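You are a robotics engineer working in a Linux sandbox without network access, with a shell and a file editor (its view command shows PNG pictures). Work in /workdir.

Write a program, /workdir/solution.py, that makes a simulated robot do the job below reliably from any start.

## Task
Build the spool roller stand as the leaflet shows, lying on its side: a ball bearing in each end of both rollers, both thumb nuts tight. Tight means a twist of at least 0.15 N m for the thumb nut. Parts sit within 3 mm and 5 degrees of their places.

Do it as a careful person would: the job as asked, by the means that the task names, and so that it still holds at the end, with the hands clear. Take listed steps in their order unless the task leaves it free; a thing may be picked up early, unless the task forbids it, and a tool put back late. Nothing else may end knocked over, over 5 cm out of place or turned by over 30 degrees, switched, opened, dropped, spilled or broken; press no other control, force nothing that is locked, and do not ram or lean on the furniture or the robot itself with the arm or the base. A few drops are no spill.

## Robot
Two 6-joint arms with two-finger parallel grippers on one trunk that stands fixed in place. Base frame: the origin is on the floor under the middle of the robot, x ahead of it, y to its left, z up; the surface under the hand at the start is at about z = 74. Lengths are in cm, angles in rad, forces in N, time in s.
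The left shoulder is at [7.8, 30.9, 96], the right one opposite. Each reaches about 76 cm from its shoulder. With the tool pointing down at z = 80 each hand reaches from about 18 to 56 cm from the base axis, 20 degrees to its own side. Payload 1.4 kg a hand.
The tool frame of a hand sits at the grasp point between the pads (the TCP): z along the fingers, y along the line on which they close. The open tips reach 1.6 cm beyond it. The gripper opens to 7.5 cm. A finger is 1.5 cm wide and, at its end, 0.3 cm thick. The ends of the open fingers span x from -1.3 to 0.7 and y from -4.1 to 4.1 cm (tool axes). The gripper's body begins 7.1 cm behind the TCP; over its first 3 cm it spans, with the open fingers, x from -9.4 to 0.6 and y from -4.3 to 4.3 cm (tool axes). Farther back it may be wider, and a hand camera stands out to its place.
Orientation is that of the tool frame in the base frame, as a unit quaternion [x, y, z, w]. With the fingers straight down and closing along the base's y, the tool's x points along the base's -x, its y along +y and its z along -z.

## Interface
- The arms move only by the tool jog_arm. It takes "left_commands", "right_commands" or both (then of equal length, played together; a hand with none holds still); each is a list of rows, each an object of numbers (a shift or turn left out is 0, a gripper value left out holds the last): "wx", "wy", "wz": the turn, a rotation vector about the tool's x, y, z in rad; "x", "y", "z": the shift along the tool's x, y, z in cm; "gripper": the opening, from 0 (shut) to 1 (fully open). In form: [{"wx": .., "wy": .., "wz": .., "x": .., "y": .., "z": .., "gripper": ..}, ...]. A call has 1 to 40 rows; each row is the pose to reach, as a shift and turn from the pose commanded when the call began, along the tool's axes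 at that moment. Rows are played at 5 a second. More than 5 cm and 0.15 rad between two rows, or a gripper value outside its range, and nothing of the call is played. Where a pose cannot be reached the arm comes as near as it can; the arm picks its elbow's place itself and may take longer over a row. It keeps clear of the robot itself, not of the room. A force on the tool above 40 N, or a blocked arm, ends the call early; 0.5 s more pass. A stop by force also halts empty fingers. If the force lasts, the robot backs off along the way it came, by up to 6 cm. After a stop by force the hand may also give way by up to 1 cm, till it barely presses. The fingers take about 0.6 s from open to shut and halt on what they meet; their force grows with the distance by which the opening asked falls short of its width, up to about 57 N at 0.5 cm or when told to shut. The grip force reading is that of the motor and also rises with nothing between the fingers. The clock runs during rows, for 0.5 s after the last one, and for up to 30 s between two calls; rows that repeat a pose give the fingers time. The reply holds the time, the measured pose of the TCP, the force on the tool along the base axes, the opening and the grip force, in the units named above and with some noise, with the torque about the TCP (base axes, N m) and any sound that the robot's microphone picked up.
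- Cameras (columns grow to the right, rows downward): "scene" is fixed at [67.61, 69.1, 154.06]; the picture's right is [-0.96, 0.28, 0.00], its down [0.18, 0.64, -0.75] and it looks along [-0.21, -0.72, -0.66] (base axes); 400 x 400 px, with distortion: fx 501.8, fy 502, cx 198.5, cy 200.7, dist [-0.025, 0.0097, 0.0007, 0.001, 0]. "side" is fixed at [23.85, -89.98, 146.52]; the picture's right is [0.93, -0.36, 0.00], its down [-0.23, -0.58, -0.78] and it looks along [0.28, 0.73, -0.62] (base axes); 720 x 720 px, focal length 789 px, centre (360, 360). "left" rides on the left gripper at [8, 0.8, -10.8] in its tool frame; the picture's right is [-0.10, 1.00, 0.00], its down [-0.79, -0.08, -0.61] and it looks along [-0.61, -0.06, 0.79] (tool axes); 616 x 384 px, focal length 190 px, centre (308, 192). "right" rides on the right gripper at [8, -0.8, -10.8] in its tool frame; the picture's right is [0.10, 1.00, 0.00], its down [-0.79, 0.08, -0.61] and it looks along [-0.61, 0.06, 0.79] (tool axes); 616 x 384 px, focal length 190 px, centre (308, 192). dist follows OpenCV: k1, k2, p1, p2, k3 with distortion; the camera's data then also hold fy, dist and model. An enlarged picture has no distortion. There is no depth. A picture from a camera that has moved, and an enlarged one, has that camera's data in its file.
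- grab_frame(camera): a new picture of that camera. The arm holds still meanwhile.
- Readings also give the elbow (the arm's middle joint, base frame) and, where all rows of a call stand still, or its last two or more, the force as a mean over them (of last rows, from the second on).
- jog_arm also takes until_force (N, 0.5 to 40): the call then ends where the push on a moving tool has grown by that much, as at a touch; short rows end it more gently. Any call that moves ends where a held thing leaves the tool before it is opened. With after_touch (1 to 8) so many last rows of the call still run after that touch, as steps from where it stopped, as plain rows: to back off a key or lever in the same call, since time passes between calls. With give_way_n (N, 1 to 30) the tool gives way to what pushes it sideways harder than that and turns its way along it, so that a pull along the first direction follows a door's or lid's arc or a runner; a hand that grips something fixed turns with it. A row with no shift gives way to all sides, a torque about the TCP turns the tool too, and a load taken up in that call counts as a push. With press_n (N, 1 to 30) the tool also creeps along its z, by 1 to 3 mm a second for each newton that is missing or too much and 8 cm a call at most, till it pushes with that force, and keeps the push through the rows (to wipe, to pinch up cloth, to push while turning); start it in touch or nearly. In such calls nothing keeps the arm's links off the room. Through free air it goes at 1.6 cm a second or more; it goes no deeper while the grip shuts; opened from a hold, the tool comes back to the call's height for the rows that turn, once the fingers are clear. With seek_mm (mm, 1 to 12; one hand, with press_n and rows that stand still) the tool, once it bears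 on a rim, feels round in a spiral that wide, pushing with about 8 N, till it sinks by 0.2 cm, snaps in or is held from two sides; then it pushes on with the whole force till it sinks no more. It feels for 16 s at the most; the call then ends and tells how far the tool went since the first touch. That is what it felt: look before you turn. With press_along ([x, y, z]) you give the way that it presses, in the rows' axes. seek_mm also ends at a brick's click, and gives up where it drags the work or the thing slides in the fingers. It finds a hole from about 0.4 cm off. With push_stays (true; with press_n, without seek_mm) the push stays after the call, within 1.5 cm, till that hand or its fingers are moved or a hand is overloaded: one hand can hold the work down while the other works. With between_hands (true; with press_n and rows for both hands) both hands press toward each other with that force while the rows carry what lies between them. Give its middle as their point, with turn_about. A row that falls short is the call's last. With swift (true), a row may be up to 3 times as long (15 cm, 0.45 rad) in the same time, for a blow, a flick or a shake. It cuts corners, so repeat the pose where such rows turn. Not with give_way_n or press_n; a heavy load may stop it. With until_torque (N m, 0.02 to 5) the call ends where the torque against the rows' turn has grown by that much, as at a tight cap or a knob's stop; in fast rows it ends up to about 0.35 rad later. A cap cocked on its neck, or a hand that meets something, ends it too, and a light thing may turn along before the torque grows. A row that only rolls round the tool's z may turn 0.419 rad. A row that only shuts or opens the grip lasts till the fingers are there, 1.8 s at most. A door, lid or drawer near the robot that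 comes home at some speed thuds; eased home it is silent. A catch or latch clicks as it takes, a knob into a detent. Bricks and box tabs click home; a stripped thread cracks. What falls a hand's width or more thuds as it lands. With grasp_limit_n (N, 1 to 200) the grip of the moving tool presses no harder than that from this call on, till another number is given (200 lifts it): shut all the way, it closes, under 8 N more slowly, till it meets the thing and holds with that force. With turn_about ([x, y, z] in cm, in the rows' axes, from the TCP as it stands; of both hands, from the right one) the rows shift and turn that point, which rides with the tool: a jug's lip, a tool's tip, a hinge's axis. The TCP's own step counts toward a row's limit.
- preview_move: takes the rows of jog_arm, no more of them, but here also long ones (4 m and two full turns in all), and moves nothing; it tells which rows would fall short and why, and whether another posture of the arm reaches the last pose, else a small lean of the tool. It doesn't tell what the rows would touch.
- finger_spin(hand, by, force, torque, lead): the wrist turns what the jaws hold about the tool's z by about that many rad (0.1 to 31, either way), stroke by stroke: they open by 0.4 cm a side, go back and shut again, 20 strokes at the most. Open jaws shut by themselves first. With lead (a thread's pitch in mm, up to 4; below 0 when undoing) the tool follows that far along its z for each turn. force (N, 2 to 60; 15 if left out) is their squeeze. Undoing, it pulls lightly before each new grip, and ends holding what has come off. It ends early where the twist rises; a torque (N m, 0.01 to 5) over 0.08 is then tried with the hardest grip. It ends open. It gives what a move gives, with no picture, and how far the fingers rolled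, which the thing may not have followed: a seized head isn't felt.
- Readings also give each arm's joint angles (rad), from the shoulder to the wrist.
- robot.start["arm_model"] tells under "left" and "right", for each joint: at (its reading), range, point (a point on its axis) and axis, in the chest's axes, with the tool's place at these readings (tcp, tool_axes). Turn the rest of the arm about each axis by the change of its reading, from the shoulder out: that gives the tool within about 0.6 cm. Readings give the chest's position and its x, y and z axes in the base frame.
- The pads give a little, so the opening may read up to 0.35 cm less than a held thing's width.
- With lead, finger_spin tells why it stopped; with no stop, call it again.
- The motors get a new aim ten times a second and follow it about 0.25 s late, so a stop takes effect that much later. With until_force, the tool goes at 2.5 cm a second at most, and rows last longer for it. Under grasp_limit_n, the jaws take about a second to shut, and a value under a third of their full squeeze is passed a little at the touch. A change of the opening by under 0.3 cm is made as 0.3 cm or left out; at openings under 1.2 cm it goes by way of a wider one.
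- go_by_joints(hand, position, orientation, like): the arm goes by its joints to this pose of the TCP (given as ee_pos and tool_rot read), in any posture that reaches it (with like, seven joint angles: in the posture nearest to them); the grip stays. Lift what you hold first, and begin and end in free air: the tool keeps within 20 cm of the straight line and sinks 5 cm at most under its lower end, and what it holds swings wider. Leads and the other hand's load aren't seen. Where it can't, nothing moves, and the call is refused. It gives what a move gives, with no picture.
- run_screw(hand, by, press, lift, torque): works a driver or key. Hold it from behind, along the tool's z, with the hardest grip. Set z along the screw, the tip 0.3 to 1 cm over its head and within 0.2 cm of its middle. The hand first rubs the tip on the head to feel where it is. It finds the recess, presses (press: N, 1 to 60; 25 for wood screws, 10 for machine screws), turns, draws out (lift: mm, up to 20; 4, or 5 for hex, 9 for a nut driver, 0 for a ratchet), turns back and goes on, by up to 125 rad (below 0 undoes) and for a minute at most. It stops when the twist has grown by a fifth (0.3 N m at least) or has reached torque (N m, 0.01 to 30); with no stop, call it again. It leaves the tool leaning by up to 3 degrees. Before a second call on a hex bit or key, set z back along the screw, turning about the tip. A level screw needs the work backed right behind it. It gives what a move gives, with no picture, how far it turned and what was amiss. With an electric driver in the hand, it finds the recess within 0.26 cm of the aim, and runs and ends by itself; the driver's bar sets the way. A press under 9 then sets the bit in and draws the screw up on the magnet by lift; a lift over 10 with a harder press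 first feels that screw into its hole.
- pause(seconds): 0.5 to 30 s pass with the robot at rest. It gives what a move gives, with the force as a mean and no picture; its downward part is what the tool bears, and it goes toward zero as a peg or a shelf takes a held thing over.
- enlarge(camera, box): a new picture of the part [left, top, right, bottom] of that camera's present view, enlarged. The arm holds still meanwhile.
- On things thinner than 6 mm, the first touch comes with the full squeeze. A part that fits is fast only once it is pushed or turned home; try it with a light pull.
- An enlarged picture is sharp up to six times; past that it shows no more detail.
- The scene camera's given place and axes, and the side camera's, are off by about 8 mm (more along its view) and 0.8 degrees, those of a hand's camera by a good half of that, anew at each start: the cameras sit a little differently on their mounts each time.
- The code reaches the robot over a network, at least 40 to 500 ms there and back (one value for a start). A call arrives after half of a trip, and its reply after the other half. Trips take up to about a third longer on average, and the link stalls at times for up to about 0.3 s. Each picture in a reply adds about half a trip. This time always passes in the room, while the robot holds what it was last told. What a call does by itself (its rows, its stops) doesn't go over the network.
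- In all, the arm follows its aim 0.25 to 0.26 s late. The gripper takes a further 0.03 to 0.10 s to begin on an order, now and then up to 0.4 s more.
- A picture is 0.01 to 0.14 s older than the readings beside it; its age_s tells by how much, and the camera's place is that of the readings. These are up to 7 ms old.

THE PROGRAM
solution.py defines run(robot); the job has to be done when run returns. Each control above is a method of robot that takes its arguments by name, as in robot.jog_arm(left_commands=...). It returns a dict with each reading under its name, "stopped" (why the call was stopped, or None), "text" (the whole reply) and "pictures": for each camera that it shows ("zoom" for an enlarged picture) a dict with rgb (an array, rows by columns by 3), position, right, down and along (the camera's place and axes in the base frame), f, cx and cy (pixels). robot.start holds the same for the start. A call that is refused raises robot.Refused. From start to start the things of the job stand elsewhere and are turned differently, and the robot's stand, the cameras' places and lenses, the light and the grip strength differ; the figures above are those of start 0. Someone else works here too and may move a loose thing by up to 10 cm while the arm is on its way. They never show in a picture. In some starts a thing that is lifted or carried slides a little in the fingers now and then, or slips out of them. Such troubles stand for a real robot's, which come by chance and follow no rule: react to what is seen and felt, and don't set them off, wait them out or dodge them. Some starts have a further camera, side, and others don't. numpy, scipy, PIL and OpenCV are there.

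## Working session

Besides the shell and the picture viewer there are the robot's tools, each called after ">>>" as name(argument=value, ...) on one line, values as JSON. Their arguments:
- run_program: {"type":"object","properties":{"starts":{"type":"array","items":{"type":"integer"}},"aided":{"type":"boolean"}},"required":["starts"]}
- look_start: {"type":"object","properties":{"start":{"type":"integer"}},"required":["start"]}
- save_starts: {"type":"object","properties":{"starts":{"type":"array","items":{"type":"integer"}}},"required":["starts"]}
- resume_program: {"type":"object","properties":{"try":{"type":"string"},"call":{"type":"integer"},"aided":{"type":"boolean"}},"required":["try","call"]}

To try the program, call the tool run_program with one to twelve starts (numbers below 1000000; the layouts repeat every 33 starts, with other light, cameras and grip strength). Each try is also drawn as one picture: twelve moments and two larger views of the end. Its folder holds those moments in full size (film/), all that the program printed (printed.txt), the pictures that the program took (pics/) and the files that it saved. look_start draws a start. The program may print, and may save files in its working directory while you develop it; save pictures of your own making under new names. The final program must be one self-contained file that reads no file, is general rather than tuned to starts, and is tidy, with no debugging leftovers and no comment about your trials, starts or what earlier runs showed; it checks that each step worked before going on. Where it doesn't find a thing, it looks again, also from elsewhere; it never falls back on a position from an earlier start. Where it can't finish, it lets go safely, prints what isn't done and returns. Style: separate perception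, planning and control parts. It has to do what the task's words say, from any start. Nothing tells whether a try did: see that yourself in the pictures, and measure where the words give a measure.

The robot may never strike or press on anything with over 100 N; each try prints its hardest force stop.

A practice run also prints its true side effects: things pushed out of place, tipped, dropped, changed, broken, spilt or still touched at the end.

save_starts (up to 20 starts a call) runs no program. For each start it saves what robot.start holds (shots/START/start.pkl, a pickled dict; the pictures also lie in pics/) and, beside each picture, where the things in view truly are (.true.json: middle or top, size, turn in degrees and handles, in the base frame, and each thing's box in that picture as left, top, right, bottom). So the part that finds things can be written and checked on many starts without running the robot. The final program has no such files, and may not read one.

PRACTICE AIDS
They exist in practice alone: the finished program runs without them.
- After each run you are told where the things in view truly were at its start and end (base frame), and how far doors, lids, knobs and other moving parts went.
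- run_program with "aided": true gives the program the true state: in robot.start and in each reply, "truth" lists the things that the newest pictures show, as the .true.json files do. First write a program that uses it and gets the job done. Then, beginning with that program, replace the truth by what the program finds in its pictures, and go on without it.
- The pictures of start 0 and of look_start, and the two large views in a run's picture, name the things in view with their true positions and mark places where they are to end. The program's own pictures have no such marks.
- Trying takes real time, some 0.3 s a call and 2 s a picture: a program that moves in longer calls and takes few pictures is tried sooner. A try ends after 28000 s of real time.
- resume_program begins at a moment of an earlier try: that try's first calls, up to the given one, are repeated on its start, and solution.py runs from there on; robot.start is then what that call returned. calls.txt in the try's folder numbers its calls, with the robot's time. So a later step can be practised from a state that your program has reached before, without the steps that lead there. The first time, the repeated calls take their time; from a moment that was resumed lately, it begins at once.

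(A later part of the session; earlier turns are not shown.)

```bash
cd /workdir && cat src/j_fitter.py
```

```text
# ======================================================================================
# The job: taking a part and fitting it
# ======================================================================================

GRIP_DOUBT = doubt_of(0.3, 0.04, 0.3, 0.01, 0.1, 0.01)


@dataclass
class Seat:
    """Where a part belongs on the stand, and how far above that it first touches and is let go."""
    shape: Shape
    pose: np.ndarray
    entry: float
    release: float

    @property
    def span(self):
        """How far from the part's middle its fit is decided."""
        return {SIDE_PLATE: Plate.pitch, BRACE: Brace.tab_width / 2}.get(self.shape, 0.0)

    @property
    def tolerance(self):
        return 0.07 if self.span else 0.085

    @property
    def slack(self):
        """How far above its height of release the part may stay."""
        return 0.7 if self.shape is BEARING else 0.4

    @property
    def rises(self):
        return 0, self.entry - self.release + 2.5

    def goal(self, stand):
        return stand.pose @ shifted(self.pose, UP * self.release)


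def seated(shape, end, height, release, touch=AxlePlate.height):
    return Seat(shape, pose((end * Plate.pitch, 0, height)), touch - height, release)


ENDS = (-1, 1)
SEATS = [*(seated(BEARING, end, 0.9, 0.8) for end in ENDS),
         seated(BRACE, 0, 0.1, -0.1, touch=Plate.thickness),
         *(seated(ROLLER, end, 1.0, -0.1) for end in ENDS),
         *(seated(BEARING, end, 7.7, 0.75) for end in ENDS),
         seated(SIDE_PLATE, 0, SidePlate.seat, -0.1)]


def gripped(in_hand, hold):
    """Flat pads centre a part between them and take its roll away."""
    in_hand = inv(hold.swing) @ in_hand
    contact = apply(hold.tool @ hold.swing, FINGERTIPS)
    axis = in_hand[:3, 2]
    rotation = turn_between(axis, axis * [1, 0, 1]) @ in_hand[:3, :3]
    return pose(apply(in_hand, contact) * [1, 0, 1] - rotation @ contact, rotation)


class Fitter:
    """Takes parts and puts them on the stand."""

    def __init__(self, cell, scout):
        self.cell, self.belief, self.planner, self.scout = cell, cell.belief, cell.planner, scout
        self.settled = None           # the pose in which the stand was set out
        self.seat = SEATS[0]          # the seat that is being filled
        self.gap = 0.0                # how far above that seat its part was seen last

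    def pick(self, hand, thing, hold, way=None):
        cell = self.cell
        cell.park(OTHER[hand])
        self.planner.tried.append((hand, thing.pose @ hold.tool))
        cell.reach_for(hand, thing, hold, max(thing.shape.height + 3.2 - hold.tool[2, 3], 2.5))
        if cell.arms[hand].support > 7:
            raise Trouble(f"a finger has come down on something beside the {thing.shape.name}")
        in_hand = gripped(inv(cell.tool(hand)) @ thing.pose, hold)
        if not cell.shut(hand, hold.width):
            if hold.askew and cell.arms[hand].width > hold.width:
                self.draw_nearer(hand, thing)
            raise Trouble(f"the fingers missed the {thing.shape.name}")
        self.planner.tried.clear()
        self.belief.loads[hand] = Load(thing.shape.part, in_hand @ hold.part, cell.arms[hand].width, way)
        self.belief.remove(thing)
        cell.rise(hand, 3.0)
        self.belief.arm_pushed(hand)
        self.locate_load(hand)

    def draw_nearer(self, hand, thing):
        """Pulls a far part that has jammed askew in the fingers to where it can be taken more squarely."""
        shift = -3.0 * radial(self.belief.chains[hand].bearing(thing.place))
        self.cell.slide(hand, shifted(self.cell.tool(hand), shift), 0.4)
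        self.belief.put(thing, shifted(thing.pose, shift), 1.0, 0.15, 0.1)
        self.cell.withdraw(hand)
        self.cell.locate(hand, thing, 0, 0)

    def locate_load(self, hand, picture=None):
        eye = self.cell.eyes[hand]
        if not (eye.locate_load(GRIP_DOUBT, picture) or eye.locate_load(9 * GRIP_DOUBT)):
            raise Slipped(f"the {self.belief.loads[hand].shape.name} does not show in the fingers")

    def best_goal(self, hand, way, goals, rises):
        """The first of these poses, or one that looks like it, in which the hand can put its load down this way.

        A part that sits deep in the fingers has to be let go a little higher.
        """
        load, obstacles = self.belief.loads[hand], self.planner.obstacles()
        tool = way.inner @ inv(load.pose)
        for lift, goal in itertools.product((0, 0.2, 0.4, 0.6, 0.8), goals):
            cost, best = self.planner.best_pose(hand, way, shifted(goal, UP * lift), tool, load.width + 1.0, rises, obstacles)
            if np.isfinite(cost):
                return best
        raise Trouble(f"the {way.name} cannot be put down as it is held")

    def set_down(self, hand, spots):
        """Puts the load on the bench, in the first of these poses that the hand reaches."""
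        cell, load = self.cell, self.belief.loads[hand]
        way = load.way or load.shape
        goal = self.best_goal(hand, way, spots, (0.5, 2)) @ way.inner
        cell.park(OTHER[hand])
        cell.come_down(hand, shifted(goal, 2 * UP) @ inv(load.pose))
        with contextlib.suppress(Slipped):
            self.locate_load(hand)
        cell.nudge(hand, shifted(goal, UP) @ inv(load.pose))
        cell.rise(hand, goal[2, 3] - 0.25 - (cell.tool(hand) @ load.pose)[2, 3], 0.2)
        where = upright(cell.tool(hand) @ load.pose @ inv(way.inner))
        cell.let_go(hand)
        doubt = (0.3, 0.05) if way.settled is way else (0.8, 0.15)
        thing = self.belief.add(way.settled, shifted(where, UP * (BENCH - where[2, 3])), *doubt)
        cell.withdraw(hand)
        cell.locate(hand, thing, 0, 0)

    def put_aside(self, hand):
        load = self.belief.loads[hand]
        if load:
            self.set_down(hand, self.planner.free_spots(load.way or load.shape, self.cell.tool(hand)[:3, 3]))

    def settle_stand(self):
        """Brings the stand to where both hands can work on it, unless it is there."""
        stand, hand = self.belief.stand, self.belief.holder_of(Stand)
        if hand:
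            self.set_down(hand, self.planner.work_spots())
        elif self.settled is None or norm(difference(self.settled, stand.pose) * [1, 1, 0, 0, 0, 10]) > 3:
            spots, free = self.planner.work_spots(), [hand for hand in HANDS if not self.belief.loads[hand]]
            for spot in spots:
                _, hand, hold = self.planner.transfer(stand, spot, (0, 2), stand_holds(stand.shape), free)
                if hand:
                    self.pick(hand, stand, hold)
                    self.set_down(hand, [spot] + spots)
                    break
        self.settled = self.belief.stand.pose

    def fetch(self, shape, plan):
        """Takes up the handiest upright part of this shape, by the plan that each gives; tells which hand has it."""
        for _ in range(5):
            self.scout.restock()
            options = [(*plan(thing), thing) for thing in self.belief.all(shape) if thing.shape is shape]
            _, hand, hold, thing = min(options, key=lambda option: option[0], default=(*NO_PLAN, None))
            if hand:
                self.pick(hand, thing, hold)
                return hand
            self.relay(shape, plan)
        raise Trouble(f"no hand can bring a {shape.name} to the stand")

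    def relay(self, shape, plan):
        """Rights a part, or moves it to where the plan works; if none can be moved, the stand has to make way."""
        for thing in self.belief.all(shape):
            for way in (thing.shape.then, thing.shape) if thing.shape in FALLEN else (shape,):
                for spot in self.planner.free_spots(way, (thing.place + self.belief.stand.place) / 2):
                    _, hand, hold = self.planner.transfer(thing, spot, (0, 2), way=way)
                    if hand and self.leads_on(Thing(way.settled, spot), plan):
                        self.pick(hand, thing, hold, way)
                        return self.set_down(hand, [spot])
        self.settled = None
        raise Trouble(f"no hand can take the {shape.name}")

    def leads_on(self, thing, plan):
        """Whether a hand could go on with a part that has been put down like this."""
        if thing.shape not in FALLEN:
            return bool(plan(thing)[1])
        goals = [thing.pose @ pose(rotation=rot_z(turn * DEG)) for turn in range(0, 360, 60)]
        return any(self.planner.transfer(thing, goal, (0, 2), way=thing.shape.then)[1] for goal in goals)

    def fit(self, seat):
        self.seat = seat
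        if not self.belief.stand.shape.has(seat.shape, seat.pose):
            self.confirm(self.place(seat), seat)
        for press in (0.15, 0.45, 0.75):
            if seat.shape is BEARING and self.gap > 0.25:
                self.confirm(self.tamp(seat, press), seat)
        if self.gap > 0.3:
            raise Trouble(f"the {seat.shape.name} stands proud of its seat")

    def place(self, seat):
        """Fetches a part, puts it in its seat and lets go; tells which hand did."""
        stand = self.belief.stand
        hand = self.belief.holder_of(type(seat.shape)) or self.fetch(
            seat.shape, lambda thing: self.planner.transfer(thing, seat.goal(stand), seat.rises))
        goal = self.best_goal(hand, seat.shape, [seat.goal(stand)], seat.rises)
        local = inv(stand.pose) @ goal
        seat = replace(seat, pose=pose(seat.pose[:3, 3], local[:3, :3]), release=local[2, 3] - seat.pose[2, 3])
        self.cell.park(OTHER[hand])
        self.insert(hand, seat)
        self.belief.lose(seat.shape, goal)
        self.cell.let_go(hand)
        self.cell.rise(hand, 1.5)
        return hand

    def tamp(self, seat, press):
        """Pushes a bearing home with fingertips that straddle the axle and aim so far too low; tells which hand did."""
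        cell, stand = self.cell, self.belief.stand
        bearing = Thing(BEARING, stand.pose @ seat.pose)
        _, hand, hold = self.planner.transfer(bearing, bearing.pose, (0,), TAMPING_HOLDS)
        if not hand:
            raise Trouble("no hand can push the bearing home")
        cell.park(OTHER[hand])
        cell.reach_for(hand, stand, replace(hold, tool=seat.pose @ hold.tool), AxlePlate.height - seat.pose[2, 3] + 0.4)
        cell.rise(hand, -0.5 - press, 0.15)
        self.belief.arm_pushed(hand)
        cell.rise(hand, 1.8)
        cell.arms[hand].grip(*[2 * Bearing.radius + 1.2] * 3)
        return hand

    def confirm(self, hand, seat):
        if not self.shows_in_seat(hand, seat):
            raise Missing(f"the {seat.shape.name} does not show in its seat")

    def shows_in_seat(self, hand, seat):
        """Looks whether the part is in its seat, or a bearing has stuck a little above; the belief follows the answer."""
        eye, stand, shape = self.cell.eyes[hand], self.belief.stand, seat.shape
        stand.shape = stand.shape.plus(shape, seat.pose)
        self.belief.loosen(stand, 0.15, 0.02)
        pictures = [eye.close_up(stand), eye.snap(apply(stand.pose @ seat.pose, shape.skin()))]
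        if self.cell.finds(hand, stand, pictures):
            for rise in (0, 0.35, 0.7) if shape is BEARING else (0,):
                step = eye.part_on_stand(shape, shifted(seat.pose, UP * rise), pictures[1])
                if step is not None and abs(step[2]) < 0.3:
                    self.gap = rise + step[2]
                    return True
        stand.shape = stand.shape.without(shape, seat.pose)
        return False

    def inspect(self):
        """Looks from several sides whether a part that was lost near its seat is in it."""
        seat = self.seat
        place = (self.belief.stand.pose @ seat.pose)[:3, 3]
        if self.belief.lacking(seat.shape) > 0 and norm(self.belief.last_seen[seat.shape][:2] - place[:2]) < 6:
            for eye, _ in self.scout.around(place + UP * seat.shape.height / 2):
                if self.shows_in_seat(eye.hand, seat):
                    return

    def measure(self, hand, seat, shift=0.0):
        """Looks at the part in the fingers, and at the stand, which may have been pushed by about so much."""
        eye, load, stand = self.cell.eyes[hand], self.belief.loads[hand], self.belief.stand
        near = np.vstack([apply(self.cell.tool(hand) @ load.pose, load.shape.skin()),
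                          apply(stand.pose @ seat.pose, UP * (seat.entry - 1.5))])
        self.belief.loosen(stand, shift, shift / 10)
        pictures = [eye.close_up(stand), eye.snap(near, 0.8)]
        self.locate_load(hand, pictures[1])
        self.cell.locate(hand, stand, 0, 0, pictures)

    def offset(self, hand, seat):
        return difference(self.belief.stand.pose @ seat.pose, self.cell.tool(hand) @ self.belief.loads[hand].pose)

    def above(self, hand, seat, rise):
        return self.belief.stand.pose @ shifted(seat.pose, UP * rise) @ inv(self.belief.loads[hand].pose)

    def miss(self, hand, seat):
        """How far the part's worst point is beside its way down."""
        offset = self.offset(hand, seat)
        return np.hypot(offset[0], abs(offset[1]) + abs(offset[5]) * seat.span)

    def approach(self, hand, seat):
        """Brings the part over its seat, by way of a place from which the side plate does not hide the stand."""
        self.belief.loosen(self.belief.stand, 0.2, 0.02)
        if seat.shape is SIDE_PLATE:
            target = self.above(hand, seat, seat.entry + 2.0)
            ahead, aside = unit(target[:3, :2].T * [1, 1, 0]) * [[-1], [1]]
            views = np.array([shifted(target, ahead * a + aside * b) for a in (0, 2, 4) for b in (-8, -6.5, 6.5, 8)])
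            costs = 0.1 * self.planner.reach_costs(hand, views, (0,)) + 0.01 * np.linalg.norm(views - target, axis=(1, 2))
            costs -= [self.cell.eyes[hand].share_in_view(self.belief.stand, view) for view in views]
            self.cell.travel(hand, views[costs.argmin()])
            self.measure(hand, seat)
        self.cell.travel(hand, self.above(hand, seat, seat.entry + 1.5))
        self.measure(hand, seat)

    def line_up(self, hand, seat):
        """Corrects the hand till the part is over its seat, and gets less strict if that takes long."""
        for count in range(1, 10):
            point = self.belief.loads[hand].pose[:3, 3]
            self.cell.nudge(hand, self.above(hand, seat, seat.entry + 0.4), point, max(1 / count, 0.25))
            self.measure(hand, seat)
            if self.miss(hand, seat) < seat.tolerance * max(1, (count + 1) / 5 if seat.span else count / 6):
                return
        raise Trouble(f"the {seat.shape.name} does not come to rest over its seat")

    def level_reached(self, hand, seat):
        """How high over its seat the part is; a push bends the arm in ways that only a look shows."""
        self.belief.arm_pushed(hand)
        with contextlib.suppress(Missing):
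            self.measure(hand, seat, 0.1)
        return self.offset(hand, seat)[2]

    def aimed_anew(self, hand, seat):
        """A part that rests on the axle's tip is at a known height, which tells how far its look errs along the view."""
        tool, stand = self.cell.tool(hand), self.belief.stand
        ray = unit(apply(tool, self.belief.loads[hand].pose[:3, 3]) - apply(tool, Belief.CAMERA_AT)) @ stand.pose[:3, :3]
        error = (self.offset(hand, seat)[2] - seat.entry + 0.05) / min(ray[2], -0.4)
        return replace(seat, pose=shifted(seat.pose, ray * np.clip(0.8 * error, -0.2, 0.2)))

    def insert(self, hand, seat):
        self.approach(hand, seat)
        for _ in range(3):
            self.line_up(hand, seat)
            plunge = Plunge(self.cell, hand, self.offset(hand, seat)[2])
            inside = max(seat.entry - 0.75, seat.release)
            plunge.to(inside, 0.14)
            if self.level_reached(hand, seat) < inside + 0.4:
                if inside - seat.release > 2:
                    plunge.to(seat.release + 1.2, 0.5)
                for overdrive in (0, 0.3, 0.6):
                    plunge.to(seat.release - overdrive, 0.14)
                    if self.level_reached(hand, seat) < seat.release + seat.slack:
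                        return
            elif not seat.span:
                seat = self.aimed_anew(hand, seat)
            plunge.to(seat.entry + 1.3, 0.4)
            self.measure(hand, seat, 0.2)
        raise Trouble(f"the {seat.shape.name} does not go in")
```

```bash
cd /workdir && cat src/k_nuts.py src/l_job.py dev/h.py dev/rec.py dev/stub.py
```

```text
# ======================================================================================
# The job: the thumb nuts
# ======================================================================================

class Spinner:
    """Starts a thumb nut, runs it down and tightens it, stroke by stroke, while the other hand steadies the stand."""
    OPENING = 2 * Nut.radius + 2.4
    NEARLY_HOME = 0.085           # a nut has to be this near its seat to count as tight
    SHORT_STROKE = 35 * DEG
    PRESS = 0.6                   # aiming so far below the nut makes its thread take
    TIGHT = 0.15                  # the twist, in N m, that the hands have to feel beyond that of a free nut

    def __init__(self, cell, fitter):
        self.cell, self.belief, self.planner, self.fitter = cell, cell.belief, cell.planner, fitter
        self.heights = dict.fromkeys(ENDS, Nut.start)      # of each nut on the stand, by its turns

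    def axle(self, end, height):
        return apply(self.belief.stand.pose, (end * Plate.pitch, 0, height))

    def nut_pose(self, end):
        return pose((end * Plate.pitch, 0, self.heights[end]))

    def set_height(self, end, height):
        self.heights[end] = np.clip(height, Nut.seat, Nut.start)
        self.belief.stand.shape = self.belief.stand.shape.plus(NUT, self.nut_pose(end))

    def count_turn(self, end, angle):
        self.set_height(end, self.heights[end] - Nut.lead * angle / (2 * np.pi))

    def turn_to_go(self, end):
        return 2 * np.pi * (self.heights[end] - Nut.seat) / Nut.lead

    def fasten(self, end):
        cell, stand = self.cell, self.belief.stand
        _, hold, sweep = self.planner.teamwork(stand.pose, end)
        if sweep is None:
            self.fitter.settled = None
            raise Trouble("the hands cannot work on the stand together")
        hand, helper = sweep.hand, OTHER[sweep.hand]
        seat = seated(NUT, end, Nut.seat, Nut.start - Nut.seat)
        self.fitter.seat = replace(seat, pose=shifted(seat.pose, UP * seat.release))
        self.fitter.put_aside(helper)
        if not self.belief.loads[hand] and not stand.shape.has(NUT, self.nut_pose(end)):
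            self.fetch(hand, seat, stand.pose @ hold.tool)
        cell.park(hand)
        self.steady(helper, hold)
        if self.belief.loads[hand]:
            self.start(hand, end, seat)
        self.run_home(end, sweep)
        cell.withdraw(hand)
        cell.park(hand)
        cell.withdraw(helper)

    def fetch(self, hand, seat, partner):
        """Takes up a nut, at a tilt that leaves a long first stroke beside the other hand."""
        goal = seat.goal(self.belief.stand)
        holds = [replace(hold, cost=self.planner.sweep(hand, goal[:3, 3], [tilt_of(hold.tool)], partner)[0])
                 for hold in HOLDS[NUT] if tilt_of(hold.tool) > -DEG]
        self.fitter.fetch(NUT, lambda nut: self.planner.transfer(nut, goal, seat.rises, holds, [hand]))

    def steady(self, hand, hold):
        """Takes the side plate by one end, and presses the stand lightly on the bench."""
        self.cell.reach_for(hand, self.belief.stand, hold, 3.5)
        if not self.cell.shut(hand, hold.width):
            raise Trouble("the fingers missed the stand")
        self.cell.rise(hand, -0.3)
        self.belief.arm_pushed(hand)
        self.belief.loosen(self.belief.stand, 0.2, 0.02)

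    def start(self, hand, end, seat):
        """Puts the nut in the fingers on its axle, and gives it its first stroke."""
        cell, load, stand = self.cell, self.belief.loads[hand], self.belief.stand
        _, sweep = self.planner.sweep(hand, self.axle(end, Nut.start), [tilt_of(inv(load.pose))], cell.tool(OTHER[hand]))
        if sweep is None:
            raise Trouble("the thumb nut cannot be turned as it is held")
        turn = sweep.first - course_of(stand.pose @ inv(load.pose))
        seat = replace(seat, pose=seat.pose @ pose(rotation=rot_z(turn)))
        self.fitter.approach(hand, seat)
        self.fitter.line_up(hand, seat)
        start = shifted(cell.tool(hand), UP * (seat.release - self.fitter.offset(hand, seat)[2]))
        cell.slide(hand, start, 0.2)
        self.heights[end] = Nut.start
        self.stroke(hand, end, start, apply(start, load.pose[:3, 3]), sweep.span)
        with contextlib.suppress(Missing, Slipped):
            self.fitter.measure(hand, seat, 0.1)
            if self.fitter.miss(hand, seat) > 0.3:
                raise Trouble("the thumb nut has slid off its axle")
        self.belief.loads[hand] = None
        self.count_turn(end, sweep.span)

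    def run_home(self, end, sweep):
        """Turns the nut till it has withstood two strokes in a row, or more if they were weak; the last ones are short."""
        free, firm = [], []
        for _ in range(int(self.turn_to_go(end) / sweep.span) + 20):
            angle = min(max(self.turn_to_go(end) - 10 * DEG, self.SHORT_STROKE), sweep.span)
            start, centre = self.wind_back(end, replace(sweep, first=sweep.last + angle))
            twist = self.stroke(sweep.hand, end, start, centre, angle)
            self.count_turn(end, angle)
            if self.heights[end] > Nut.seat + self.NEARLY_HOME:
                if twist is None:
                    raise Trouble("the fingers have slipped off the thumb nut")
                free.append(twist)
            elif twist is None:
                firm += firm[-1:]
            else:
                excess = twist - np.median(free[-5:] or [0.05])
                firm = firm + [excess] if excess > self.TIGHT else []
            if len(firm) >= 2 and sum(firm) > 5 * self.TIGHT:
                return
        raise Trouble("the thumb nut does not get tight")

    def wind_back(self, end, sweep):
        """Opens the fingers and takes them round to where a stroke begins; gives the tool's pose and its pivot."""
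        cell, hand, arm = self.cell, sweep.hand, self.cell.arms[sweep.hand]
        target = nut_tool(self.axle(end, self.heights[end]), sweep.first, sweep.tilt)
        if not arm.squeezing:
            cell.travel(hand, shifted(target, 2 * UP), self.OPENING)
        elif not arm.arrive(self.planner.way_back(hand, target, self.axle(end, 0)), [KEEP, self.OPENING], 0.6):
            raise Trouble(f"the {hand} arm was held up")
        self.look(hand, end)
        for _ in range(2):
            target = nut_tool(self.axle(end, self.heights[end]), sweep.first, sweep.tilt)
            if norm(apply(target, FINGERTIPS) - apply(cell.tool(hand), FINGERTIPS)) > 0.22:
                cell.nudge(hand, target, gain=0.6)
        start, centre = cell.tool(hand), self.axle(end, self.heights[end] + 0.9)
        return start, centre + start[:3, 1] * ((start[:3, 3] - centre) @ start[:3, 1])

    def stroke(self, hand, end, start, centre, angle):
        """Closes the fingers on the nut, presses and turns it; gives the twist between the hands, unless they slip off."""
        arm, short = self.cell.arms[hand], self.heights[end] < Nut.seat + self.NEARLY_HOME / 2
        advance = Nut.lead * angle / (2 * np.pi)
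        low = shifted(start, -UP * (0.1 if short else self.PRESS))
        path = np.vstack([self.planner.eased(hand, np.array([start] * 4 + [blend(start, low, 0.5), low])),
                          self.planner.arc(hand, low, centre, angle, 0.08 if short else 0.135, advance)])
        whole = arm.follow(path, arm.lag, [0] if arm.squeezing else [2 * Nut.radius + 0.2, 0])
        self.belief.arm_pushed(hand)
        if whole and self.cell.grips(hand, 2 * Nut.radius):
            return (arm.twist - float(arm.reply[OTHER[hand] + "_moment"][2])) / 2
        return None

    def look(self, hand, end):
        """Finds the stand, and checks that the nut has kept up with its count; one well on its thread cannot have gone."""
        eye, stand, seat = self.cell.eyes[hand], self.belief.stand, self.nut_pose(end)
        self.belief.loosen(stand, 0.1, 0.015)
        picture = eye.close_up(stand)
        if not self.cell.finds(hand, stand, [picture]):
            return
        step = eye.part_on_stand(NUT, seat, picture)
        if step is not None and abs(step[2]) < 0.5:
            self.set_height(end, self.heights[end] + max(step[2] - 0.25, 0))
        elif self.heights[end] > Nut.start - 0.15:
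            stand.shape = stand.shape.without(NUT, seat)
            self.belief.lose(NUT, stand.pose @ seat)
            raise Missing("the thumb nut does not show on its axle")


# ======================================================================================
# The job: the steps of the leaflet
# ======================================================================================

class Job:
    TRIES = 10

    def __init__(self, robot):
        self.cell = Cell(robot)
        self.belief = self.cell.belief
        self.scout = Scout(self.cell)
        self.fitter = Fitter(self.cell, self.scout)
        self.spinner = Spinner(self.cell, self.fitter)
        self.mishaps = (Trouble, robot.Refused, np.linalg.LinAlgError)

    def steps(self):
        yield "finding the parts", self.scout.survey
        yield "setting out the axle plate", self.set_out
        for seat in SEATS:
            yield f"fitting a {seat.shape.name}", functools.partial(self.fitter.fit, seat)
        for end in ENDS:
            yield "fastening a thumb nut", functools.partial(self.spinner.fasten, end)

    def set_out(self):
        self.scout.restock()
        self.fitter.settle_stand()

    def attempt(self, step):
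        """Does a step; after a mishap it takes stock and tries again."""
        for count in range(self.TRIES):
            try:
                if count:
                    self.recover(regrasp=count % 3 == 0)
                return step()
            except self.mishaps:
                if count == self.TRIES - 1:
                    raise

    def recover(self, regrasp):
        self.with_both_hands(self.cell.withdraw, self.cell.park)
        if not self.scout.surveyed:
            return
        if self.belief.stand:
            self.fitter.inspect()
            self.scout.find_stand()
        self.set_out()
        for hand, load in self.belief.loads.items():
            if load and (regrasp or load.way):
                self.fitter.put_aside(hand)

    def with_both_hands(self, *moves):
        """Makes each move with each hand, as far as it goes."""
        for move, hand in itertools.product(moves, HANDS):
            with contextlib.suppress(*self.mishaps):
                move(hand)

    def clear_hands(self):
        """Puts down whatever the hands still hold, and takes them away from the work."""
        self.with_both_hands(self.cell.withdraw, self.fitter.put_aside, self.cell.park)

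    def build(self):
        steps = list(self.steps())
        for index, (_, step) in enumerate(steps):
            try:
                self.attempt(step)
            except self.mishaps as mishap:
                print(f"Stopped because {mishap}. Not done: {', '.join(name for name, _ in steps[index:])}.")
                break
        self.clear_hands()


def run(robot):
    Job(robot).build()
"""dev harness: overlays, logging, checkpoints, repl"""
import sys,os,time,pickle,traceback,glob,io,contextlib
import numpy as np, cv2
import sol as S
np.set_printoptions(precision=2,suppress=True,linewidth=200)
class Rob:
    def __init__(s,r): s.r=r; s.start=r.start; s.n=0; s.t=0; s.truth={}; s.last=None; s.note(r.start)
    def note(s,rep):
        s.t=rep.get('t',s.t); s.last=rep
        if rep.get('truth'):
            s.tr=rep['truth']
            for t in s.tr:
                old=s.truth.setdefault(t['name'],[]); c=np.array(t['centre'])
                if t['foot_top_z'][0]<75.7 and not any(S.norm(c-o)<1.2 for o in old):
                    old.append(c)
                    if s.n: print(f"   NEW [{s.n}] {t['name']} {t['centre']} y{t['yaw']:.0f} t{t['tilt']}")
    def __getattr__(s,k):
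        f=getattr(s.r,k)
        if k=='Refused' or not callable(f): return f
        def g(**kw):
            s.n+=1; rep=f(**kw); s.note(rep)
            odd=[l for l in rep['text'].split('\n') if l.strip() and not l.startswith(('stops so far','stopped in','left_','right_','chest','t:','left joints allow','right joints allow','truth'))]
            if k not in('enlarge','grab_frame') and (odd or G.get('text')): print(f'   [{s.n}] {k}:',' | '.join(odd) if not G.get('text') else rep['text'].replace('\n',' | '))
            if rep.get('stopped'): print(f'   [{s.n}] {k} STOPPED:',rep['stopped'])
            return rep
        return g
G=dict(rob=None,k=0,save=True)
def base(pic):
    return np.clip(pic.rgb*165,0,255).astype(np.uint8)[...,::-1].copy()
def draw(im,pic,shape,where,blockers=(),col=None):
    m=S.measure_edges(shape,where,pic,0.05,blockers)
    if m is None: return im
    px=S.outline_in(pic,shape,where,blockers).pixels
    for o,f,p in zip(m[0],m[1],px):
        c=col or ((0,255,0) if f and abs(o)<max(1,.4*m[-1][0]) else (255,0,255))
        cv2.circle(im,tuple(int(v) for v in np.round(p)),1,c,-1)
    return im
def pack(P): return dict(rgb=np.clip(P.rgb*150+.5,0,255).astype(np.uint8),pose=P.pose,f=P.f,centre=P.centre,blockers=P.blockers)
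def unpack(d):
    p=d['pose']; P=S.Picture(dict(rgb=d['rgb'],position=p[:3,3],right=p[:3,0],down=p[:3,1],along=p[:3,2],f=d['f'],cx=d['centre'][0]+.5,cy=d['centre'][1]+.5),np.ones(3)/150)
    P.blockers=d['blockers']; return P
def loadfit(path):
    shape,pics,guess,doubt,blockers,F=Un(open(path,'rb')).load()
    return shape,[unpack(d) for d in pics],guess,doubt,blockers,F
_find=S.find_shape
def find(shape,pics,guess,doubt,blockers=(),*a,**k):
    F=_find(shape,pics,guess,doubt,blockers,*a,**k)
    rob=G['rob']; G['k']+=1
    d=S.difference(guess,F.pose)
    if G.get('verbose',True): print(f"   fit {G['k']:3d} [{rob.n}] {shape.name[:10]:10s} {F.matched.sum():3d}/{len(F.matched):3d} at {F.pose[:3,3]} d {d[:3]} {d[3:]/S.DEG} sd {np.sqrt(np.diag(doubt))[:3]}")
    if G.get('dump') and (G['dump']=='all' or not F.good(shape.evidence)):
        os.makedirs('f',exist_ok=True)
        with open(f"f/{G['k']:03d}.pkl",'wb') as f: Pk(f).dump((shape,[pack(P) for P in pics],guess,doubt,blockers,F))
    if G['save'] is True or (G['save']=='bad' and not F.good(0.7)):
        os.makedirs('f',exist_ok=True)
        for j,P in enumerate(pics):
            if P.f<200 and not G.get('wide'): continue
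            cv2.imwrite(f"f/{G['k']:03d}{'_%d'%j if j else ''}_{shape.name.split()[0]}.jpg",draw(base(P),P,shape,F.pose,blockers))
    return F
S.find_shape=find
def wrap_robot(robot):
    G['rob']=Rob(robot); return G['rob']
class Pk(pickle.Pickler):
    def persistent_id(s,o):
        if isinstance(o,Rob): return 'rob'
        for k in ('PLATE','SIDE_PLATE','AXLE_PLATE','BEARING','ROLLER','BRACE','NUT','LYING_ROLLER','LYING_BRACE','EDGEWISE_BRACE','EDGEWISE_BEARING','EDGEWISE_NUT','FLIPPED_NUT'):
            if o is getattr(S,k): return k
class Un(pickle.Unpickler):
    def find_class(s,m,n):
        if n=='Refused': return G['rob'].Refused if G['rob'] else ZeroDivisionError
        return super().find_class(m,n)
    def persistent_load(s,k): return G['rob'] if k=='rob' else getattr(S,k)
def save(obj,name):
    with open(f'ck_{name}.pkl','wb') as f: Pk(f).dump((obj,G['rob'].n,G['k']))
    print(f"== checkpoint {name} call {G['rob'].n} t={G['rob'].t} cpu={time.process_time():.0f}")
def load(path):
    obj,n,k=Un(open(path,'rb')).load()
    if G['rob'] is not None: G['rob'].n=n
    G['k']=k
    return obj
def report(b,truth=None,votes={}):
    for t in b.things:
        e=''
        if truth:
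            c=[u for u in truth if t.shape.name in u['name']]
            if c:
                u=min(c,key=lambda u:np.hypot(*(np.array(u['centre'][:2])-t.place[:2]))); e=f"err {t.place[:2]-u['centre'][:2]} {S.wrap(S.heading(t.pose)/S.DEG-u['yaw'],180) if t.shape.symmetry else 0:.1f}"
        print(t.shape.name.ljust(12),t.place,'%.0f'%(S.heading(t.pose)/S.DEG),votes.get(t),e)
    for h in S.HANDS: print(h,(b.errors[h][:3]*1000).round(0).tolist(),b.errors[h][3:,:3].round(2).tolist(),(b.errors[h][3:,3:]*1000).round(0).tolist())
def repl(env,limit=900):
    t0=time.time()
    while time.time()-t0<limit:
        fs=sorted(glob.glob('/workdir/cmd/*.py'))
        if not fs: os.system('sleep 0.3'); continue
        code=open(fs[0]).read(); os.remove(fs[0]); out=io.StringIO()
        if code.strip()=='quit': return
        with contextlib.redirect_stdout(out):
            try: exec(code,env)
            except BaseException: print(traceback.format_exc())
        open(fs[0][:-3]+'.tmp','w').write(out.getvalue()); os.rename(fs[0][:-3]+'.tmp',fs[0][:-3]+'.out'); t0=time.time()
def tr(names,tag=''):
    out=[]
    for t in G['rob'].tr:
        if any(n in t['name'] for n in names): out.append(f"{t['name'].split()[-1] if 'plate' not in t['name'] else t['name']} {t['centre']} y{t['yaw']:.0f} t{t['tilt']} z{t['foot_top_z']}")
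    print('   TRUTH',tag,' | '.join(out))
def shot(name,cam='side',pts=None,r=9):
    """enlarged outside view"""
    rob=G['rob']; pics=rob.start['pictures'] if cam in rob.start.get('pictures',{}) else None
    os.makedirs('f',exist_ok=True); G['k']+=1
    d=G.setdefault('cam_'+cam,None) or rob.grab_frame(camera=cam)['pictures'][cam]; G['cam_'+cam]=d
    P=S.Picture(d,np.ones(3)); c=P.project(np.array(pts,float)); h=max(r*P.f/S.norm(P.pose[:3,3]-pts),P.size[0]/12)
    c=np.clip(c,h,P.size-h)
    im=rob.enlarge(camera=cam,box=[float(v) for v in np.r_[c-h,c+h]])['pictures']['zoom']['rgb']
    cv2.imwrite(f"f/{G['k']:03d}_{name}.jpg",im[...,::-1])
@contextlib.contextmanager
def logged():
    with open('log.txt','w',buffering=1) as f, contextlib.redirect_stdout(f):
        try: yield
        except Exception: print(traceback.format_exc())
    print(open('log.txt').read()[-100:])
MM=np.array([10,10,10,57.3,57.3,57.3])
def patch(cls,name,after=None,before=None):
    f=getattr(cls,name)
    def g(self,*a,**k):
        if before: before(self,*a,**k)
        r=f(self,*a,**k)
        if after: after(self,r,*a,**k)
        return r
    setattr(cls,name,g)
def rd(cell,h): r=cell.arms[h].reply; return f"F{r[h+'_force']} w{r[h+'_width']}"
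def wn(way): return next((k for k,v in vars(S).items() if v is way and k.isupper()),'') if way else ''
def instrument():
    lw=S.likeliest_way
    def likeliest(shape,shots,point):
        os.makedirs('f',exist_ok=True); v=G.get('verbose',True); keep=dict(G); G.update(verbose=False,save=False,dump=None); t0=time.process_time()
        r=lw(shape,shots,point); G.update(keep,verbose=v); G.setdefault('dump',None); G['k']+=1
        with open(f"f/odd{G['k']:03d}.pkl",'wb') as f: Pk(f).dump((shape,[(pack(P),b) for P,b in shots],point,getattr(G['rob'],'tr',[])))
        print('  ODD',G['k'],shape.name,point,r and (wn(r[0]),S.apply(r[1],S.UP*r[0].height/2),round(S.lean(r[1])/S.DEG)),f'{time.process_time()-t0:.0f}s'); near_truth(shape.name.split()[-1]); return r
    S.likeliest_way=likeliest
    patch(S.Fitter,'tamp',before=lambda s,seat,press:print('  TAMP',s.gap,press))
    F,C,N=S.Fitter,S.Cell,S.Spinner; n=lambda:f"[{G['rob'].n}]"
    patch(F,'pick',before=lambda s,h,t,hold,way=None:print(f"  pick {wn(t.shape)}->{wn(way)} {n()} {t.shape.name} {h} at {t.place} tilt {S.tilt_of(t.pose@hold.tool)/S.DEG:.0f} course {S.course_of(t.pose@hold.tool)/S.DEG:.0f} cost {hold.cost:.1f}"))
    patch(C,'reach_for',after=lambda s,r,h,t,hold,rise:print('   pick miss',S.difference(t.pose@hold.tool,s.tool(h))*MM,rd(s,h)))
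    patch(F,'pick',after=lambda s,r,h,t,hold,way=None:print('   in hand',S.difference(S.inv(hold.tool),s.belief.loads[h].pose)*MM,rd(s.cell,h)))
    patch(F,'measure',after=lambda s,r,h,seat,*a:print('   offset',n(),s.offset(h,seat)*MM))
    patch(S.Plunge,'to',after=lambda s,r,b,step:print(f'   lowered {b:.2f} at {s.cell.tool(s.hand)[2,3]-s.zero[2,3]:.2f}',(s.cell.tool(s.hand)[:2,3]-s.zero[:2,3])*10,rd(s.cell,s.hand)))
    patch(F,'aimed_anew',after=lambda s,r,h,seat:print('   REAIM',(r.pose-seat.pose)[:3,3]*10))
    def arr(s,r,path,*a,**k):
        lag=s.lead+path[-1]-s.joints
        if not r or np.abs(s.lag-s.USUAL_LAG).max()>.022: print('   LAG',n(),s.hand,r,k,(lag*1000).round(),(s.lag*1000).round())
    patch(S.Arm,'arrive',after=arr)
    patch(F,'set_down',before=lambda s,h,goal,*a:print('  set down',[(g[:2,3],round(S.heading(g)/S.DEG)) for g in goal[:1]]))
    patch(S.Eye,'part_on_stand',after=lambda s,r,shape,*a:print('   on stand',shape.name,None if r is None else r*MM))
    def stroke(s,r,h,end,start,centre,angle,*a):
        t=[t for t in getattr(G['rob'],'tr',[]) if 'nut' in t['name'] and t['centre'][2]>80]; t=min(t,key=lambda t:S.norm(t['centre']-s.axle(end,9)),default=None)
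        print(f"   stroke {n()} {h} {angle/S.DEG:.0f} tilt {S.tilt_of(start)/S.DEG:.0f} twist {r if r is None else round(r,2)} ({s.cell.arms[h].twist:.2f}) w{s.cell.arms[h].width:.2f} counted {s.heights[end]:.2f}",t and (t['foot_top_z'],t['yaw']),s.belief.stand.place[:2],'%.0f'%(S.heading(s.belief.stand.pose)/S.DEG))
    patch(N,'stroke',after=stroke)
    def rec(s,regrasp):
        print('  RECOVER',n(),regrasp)
        try: cv2.imwrite(f"f/{G['k']:03d}_trouble.jpg",G['rob'].grab_frame(camera='scene')['pictures']['scene']['rgb'][...,::-1])
        except Exception as e: print(e)
    patch(S.Job,'recover',before=rec)
    def tinit(s,*a): Exception.__init__(s,*a); print('  TROUBLE',n(),type(s).__name__,*a,'<',' '.join(f.name for f in traceback.extract_stack()[-2:-9:-1] if f.name!='g'))
    S.Trouble.__init__=tinit
    patch(S.Scout,'search',before=lambda s,shape:(print('  search',n(),shape.name,s.belief.last_seen[shape]),near_truth(shape.name.split()[-1])))
    patch(S.Scout,'settle',after=lambda s,r,t:s.surveyed and print('  found',t.shape.name,t.place))
    patch(C,'forget',before=lambda s,t:print('  forget',n(),t.shape.name,t.place))
    patch(S.Scout,'find_stand',after=lambda s,r:print('  stand at',n(),s.belief.stand.place,'%.0f'%(S.heading(s.belief.stand.pose)/S.DEG)))
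def near_truth(name):
    rob=G['rob']
    print('   truth:',[(t['centre'],t['tilt']) for t in getattr(rob,'tr',[]) if name in t['name']])
def drive(robot,ck=None,last=99):
    with logged():
        os.makedirs('f',exist_ok=True); rob=wrap_robot(robot); instrument()
        job,first=load(ck) if ck else (S.Job(rob),0)
        for k,(name,step) in enumerate(job.steps()):
            if not first<=k<=last: continue
            save((job,k),f'{k:02d}'); print('STEP',k,name)
            job.attempt(step)
            if k==0: report(job.belief,robot.start.get('truth'),job.scout.votes)
        job.clear_hands()
        save((job,last+1),'end'); print('DONE')
"""recovery from the landings of run 036"""
import h as H, sol as S, numpy as np, glob, re, drop
def run(robot,only=None):
  with H.logged():
    rob=H.wrap_robot(robot); H.instrument(); t=robot.start['t']; c=[]
    for f in glob.glob('/workdir/runs/%s_start*/log.txt'%H.G.get('src','036')):
        for m in re.finditer(r'checkpoint (\d+b) call (\d+) t=([\d.]+)',open(f).read()):
            c.append((abs(float(m[3])-t),f[:-7]+f'ck_{m[1]}.pkl'))
    print(sorted(c)[:2]); job,_=H.load(min(c)[1]); b,c,F=job.belief,job.cell,job.fitter; F.gap=0; M=c.bench
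    if not hasattr(M,'room'):
        for t in b.things:
            if t.place[2]<74.3 and t is not b.stand: M.bare|=M.beneath(t,1.0)
        M.room=M.distances(M.bare)-M.distances(~M.bare)
    for shape in only or list(S.NEEDED):
      for _ in range(max(b.lacking(shape),0)):
        print('STEP 1',shape.name); old=b.all(shape)
        seat=[s for s in S.SEATS if s.shape is shape][0] if shape is not S.NUT else S.seated(S.NUT,-1,9.3,.75)
        plan=lambda t:c.planner.transfer(t,seat.goal(b.stand),seat.rises)
        need=S.NEEDED.copy(); all_=b.all
        for s in S.NEEDED: S.NEEDED[s]-=b.lacking(s)-(s is shape)
        b.all=lambda s:[t for t in all_(s) if t not in old]
        try:
            job.TRIES=4
            h=job.attempt(lambda:b.holder_of(type(shape)) or F.fetch(shape,plan)); print('  RESULT taken',shape.name, [(t['centre'],t['tilt']) for t in drop.truth(rob,shape) if t['foot_top_z'][0]>75.8],S.lean(c.tool(h)@b.loads[h].pose)/S.DEG)
            F.put_aside(h); print('  RESULT down',[(t['centre'],t['tilt']) for t in drop.truth(rob,shape) if S.norm(t['centre'][:2]-b.things[-1].place[:2])<3])
        except (S.Trouble,robot.Refused) as e: print('  RESULT not taken',shape.name,e); job.with_both_hands(c.withdraw,c.park)
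        finally: del b.all; S.NEEDED.update(need)
    print('DONE')
import sys; sys.path.insert(0,'/workdir/dev')
import h as H
def run(robot):
    H.G.update(save='bad',dump='bad')
    H.drive(robot)
```

```bash
cd /workdir && cp -r src src_bak12 && cat dev/ed.py && grep -h "^  pick" runs/03[57]_start*/log.txt | awk '{for(i=1;i<=NF;i++) if($i=="tilt") t=$(i+1); n=$3; if($0~/bearing/) n="bearing"; else if ($0~/roller/) n="roller"; else if ($0~/nut/) n="nut"; else if ($0~/brace/) n="brace"; else if ($0~/side/) n="side"; else n="axle"; print n, t}' | sort | uniq -c | awk '{printf "%s:%s(%s) ", $2,$3,$1}'; grep -n "Fallen(\|Tipping(\|best_goal" -r src dev/*.py | grep -v "^dev/sol.py"
```

```text
def sub(path,a,b,n=1):
    path=path if '/' in path else [f for f in __import__('glob').glob('/workdir/src/*.py') if f.split('/')[-1].startswith(path)][0]
    s=open(path).read(); assert s.count(a)>=1,(path,a); open(path,'w').write(s.replace(a,b) if n==0 else s.replace(a,b,n))
def between(path,a,b,new):
    """replaces from the start of a up to (not including) b; b None = to the end"""
    path=path if '/' in path else [f for f in __import__('glob').glob('/workdir/src/*.py') if f.split('/')[-1].startswith(path)][0]
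    s=open(path).read(); i=s.index(a); j=len(s) if b is None else s.index(b,i+1); open(path,'w').write(s[:i]+new+s[j:])
axle:10(24) axle:15(2) axle:25(1) axle:45(1) bearing:10(30) bearing:15(9) bearing:20(44) bearing:25(8) bearing:35(1) bearing:5(2) brace:15(20) brace:20(2) brace:30(1) brace:40(1) nut:-0(3) nut:0(1) nut:20(27) nut:25(1) nut:30(15) nut:35(1) nut:40(7) roller:-35(1) roller:15(25) roller:20(13) roller:25(9) roller:30(3) roller:35(1) roller:40(1) side:10(18) side:20(2) side:30(1) side:40(1) src/b_shapes.py:318:class Fallen(Shape):
src/b_shapes.py:339:class Tipping(Fallen):
src/b_shapes.py:352:LYING_ROLLER, LYING_BRACE = Fallen(ROLLER, 90, 90, np.pi), Fallen(BRACE, 90, 90, np.pi)
src/b_shapes.py:353:EDGEWISE_BRACE = Fallen(BRACE, 0, 90, np.pi)
src/b_shapes.py:354:EDGEWISE_BEARING = Fallen(BEARING, 90, 90, np.pi, then=Tipping(30, BEARING))
src/b_shapes.py:355:EDGEWISE_NUT = Fallen(NUT, 90, 90, 2 * np.pi, then=Tipping(25, NUT))
src/b_shapes.py:356:FLIPPED_NUT = Fallen(NUT, 90, 180, 0, then=Tipping(100, EDGEWISE_NUT))
src/j_fitter.py:102:    def best_goal(self, hand, way, goals, rises):
src/j_fitter.py:119:        goal = self.best_goal(hand, way, spots, (0.5, 2)) @ way.inner
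src/j_fitter.py:199:        goal = self.best_goal(hand, seat.shape, [seat.goal(stand)], seat.rises)
dev/drop.py:32:            hand=job.attempt(take); old=b.all(shape); goal=F.best_goal(hand,shape,[seat.goal(b.stand)],seat.rises)
```

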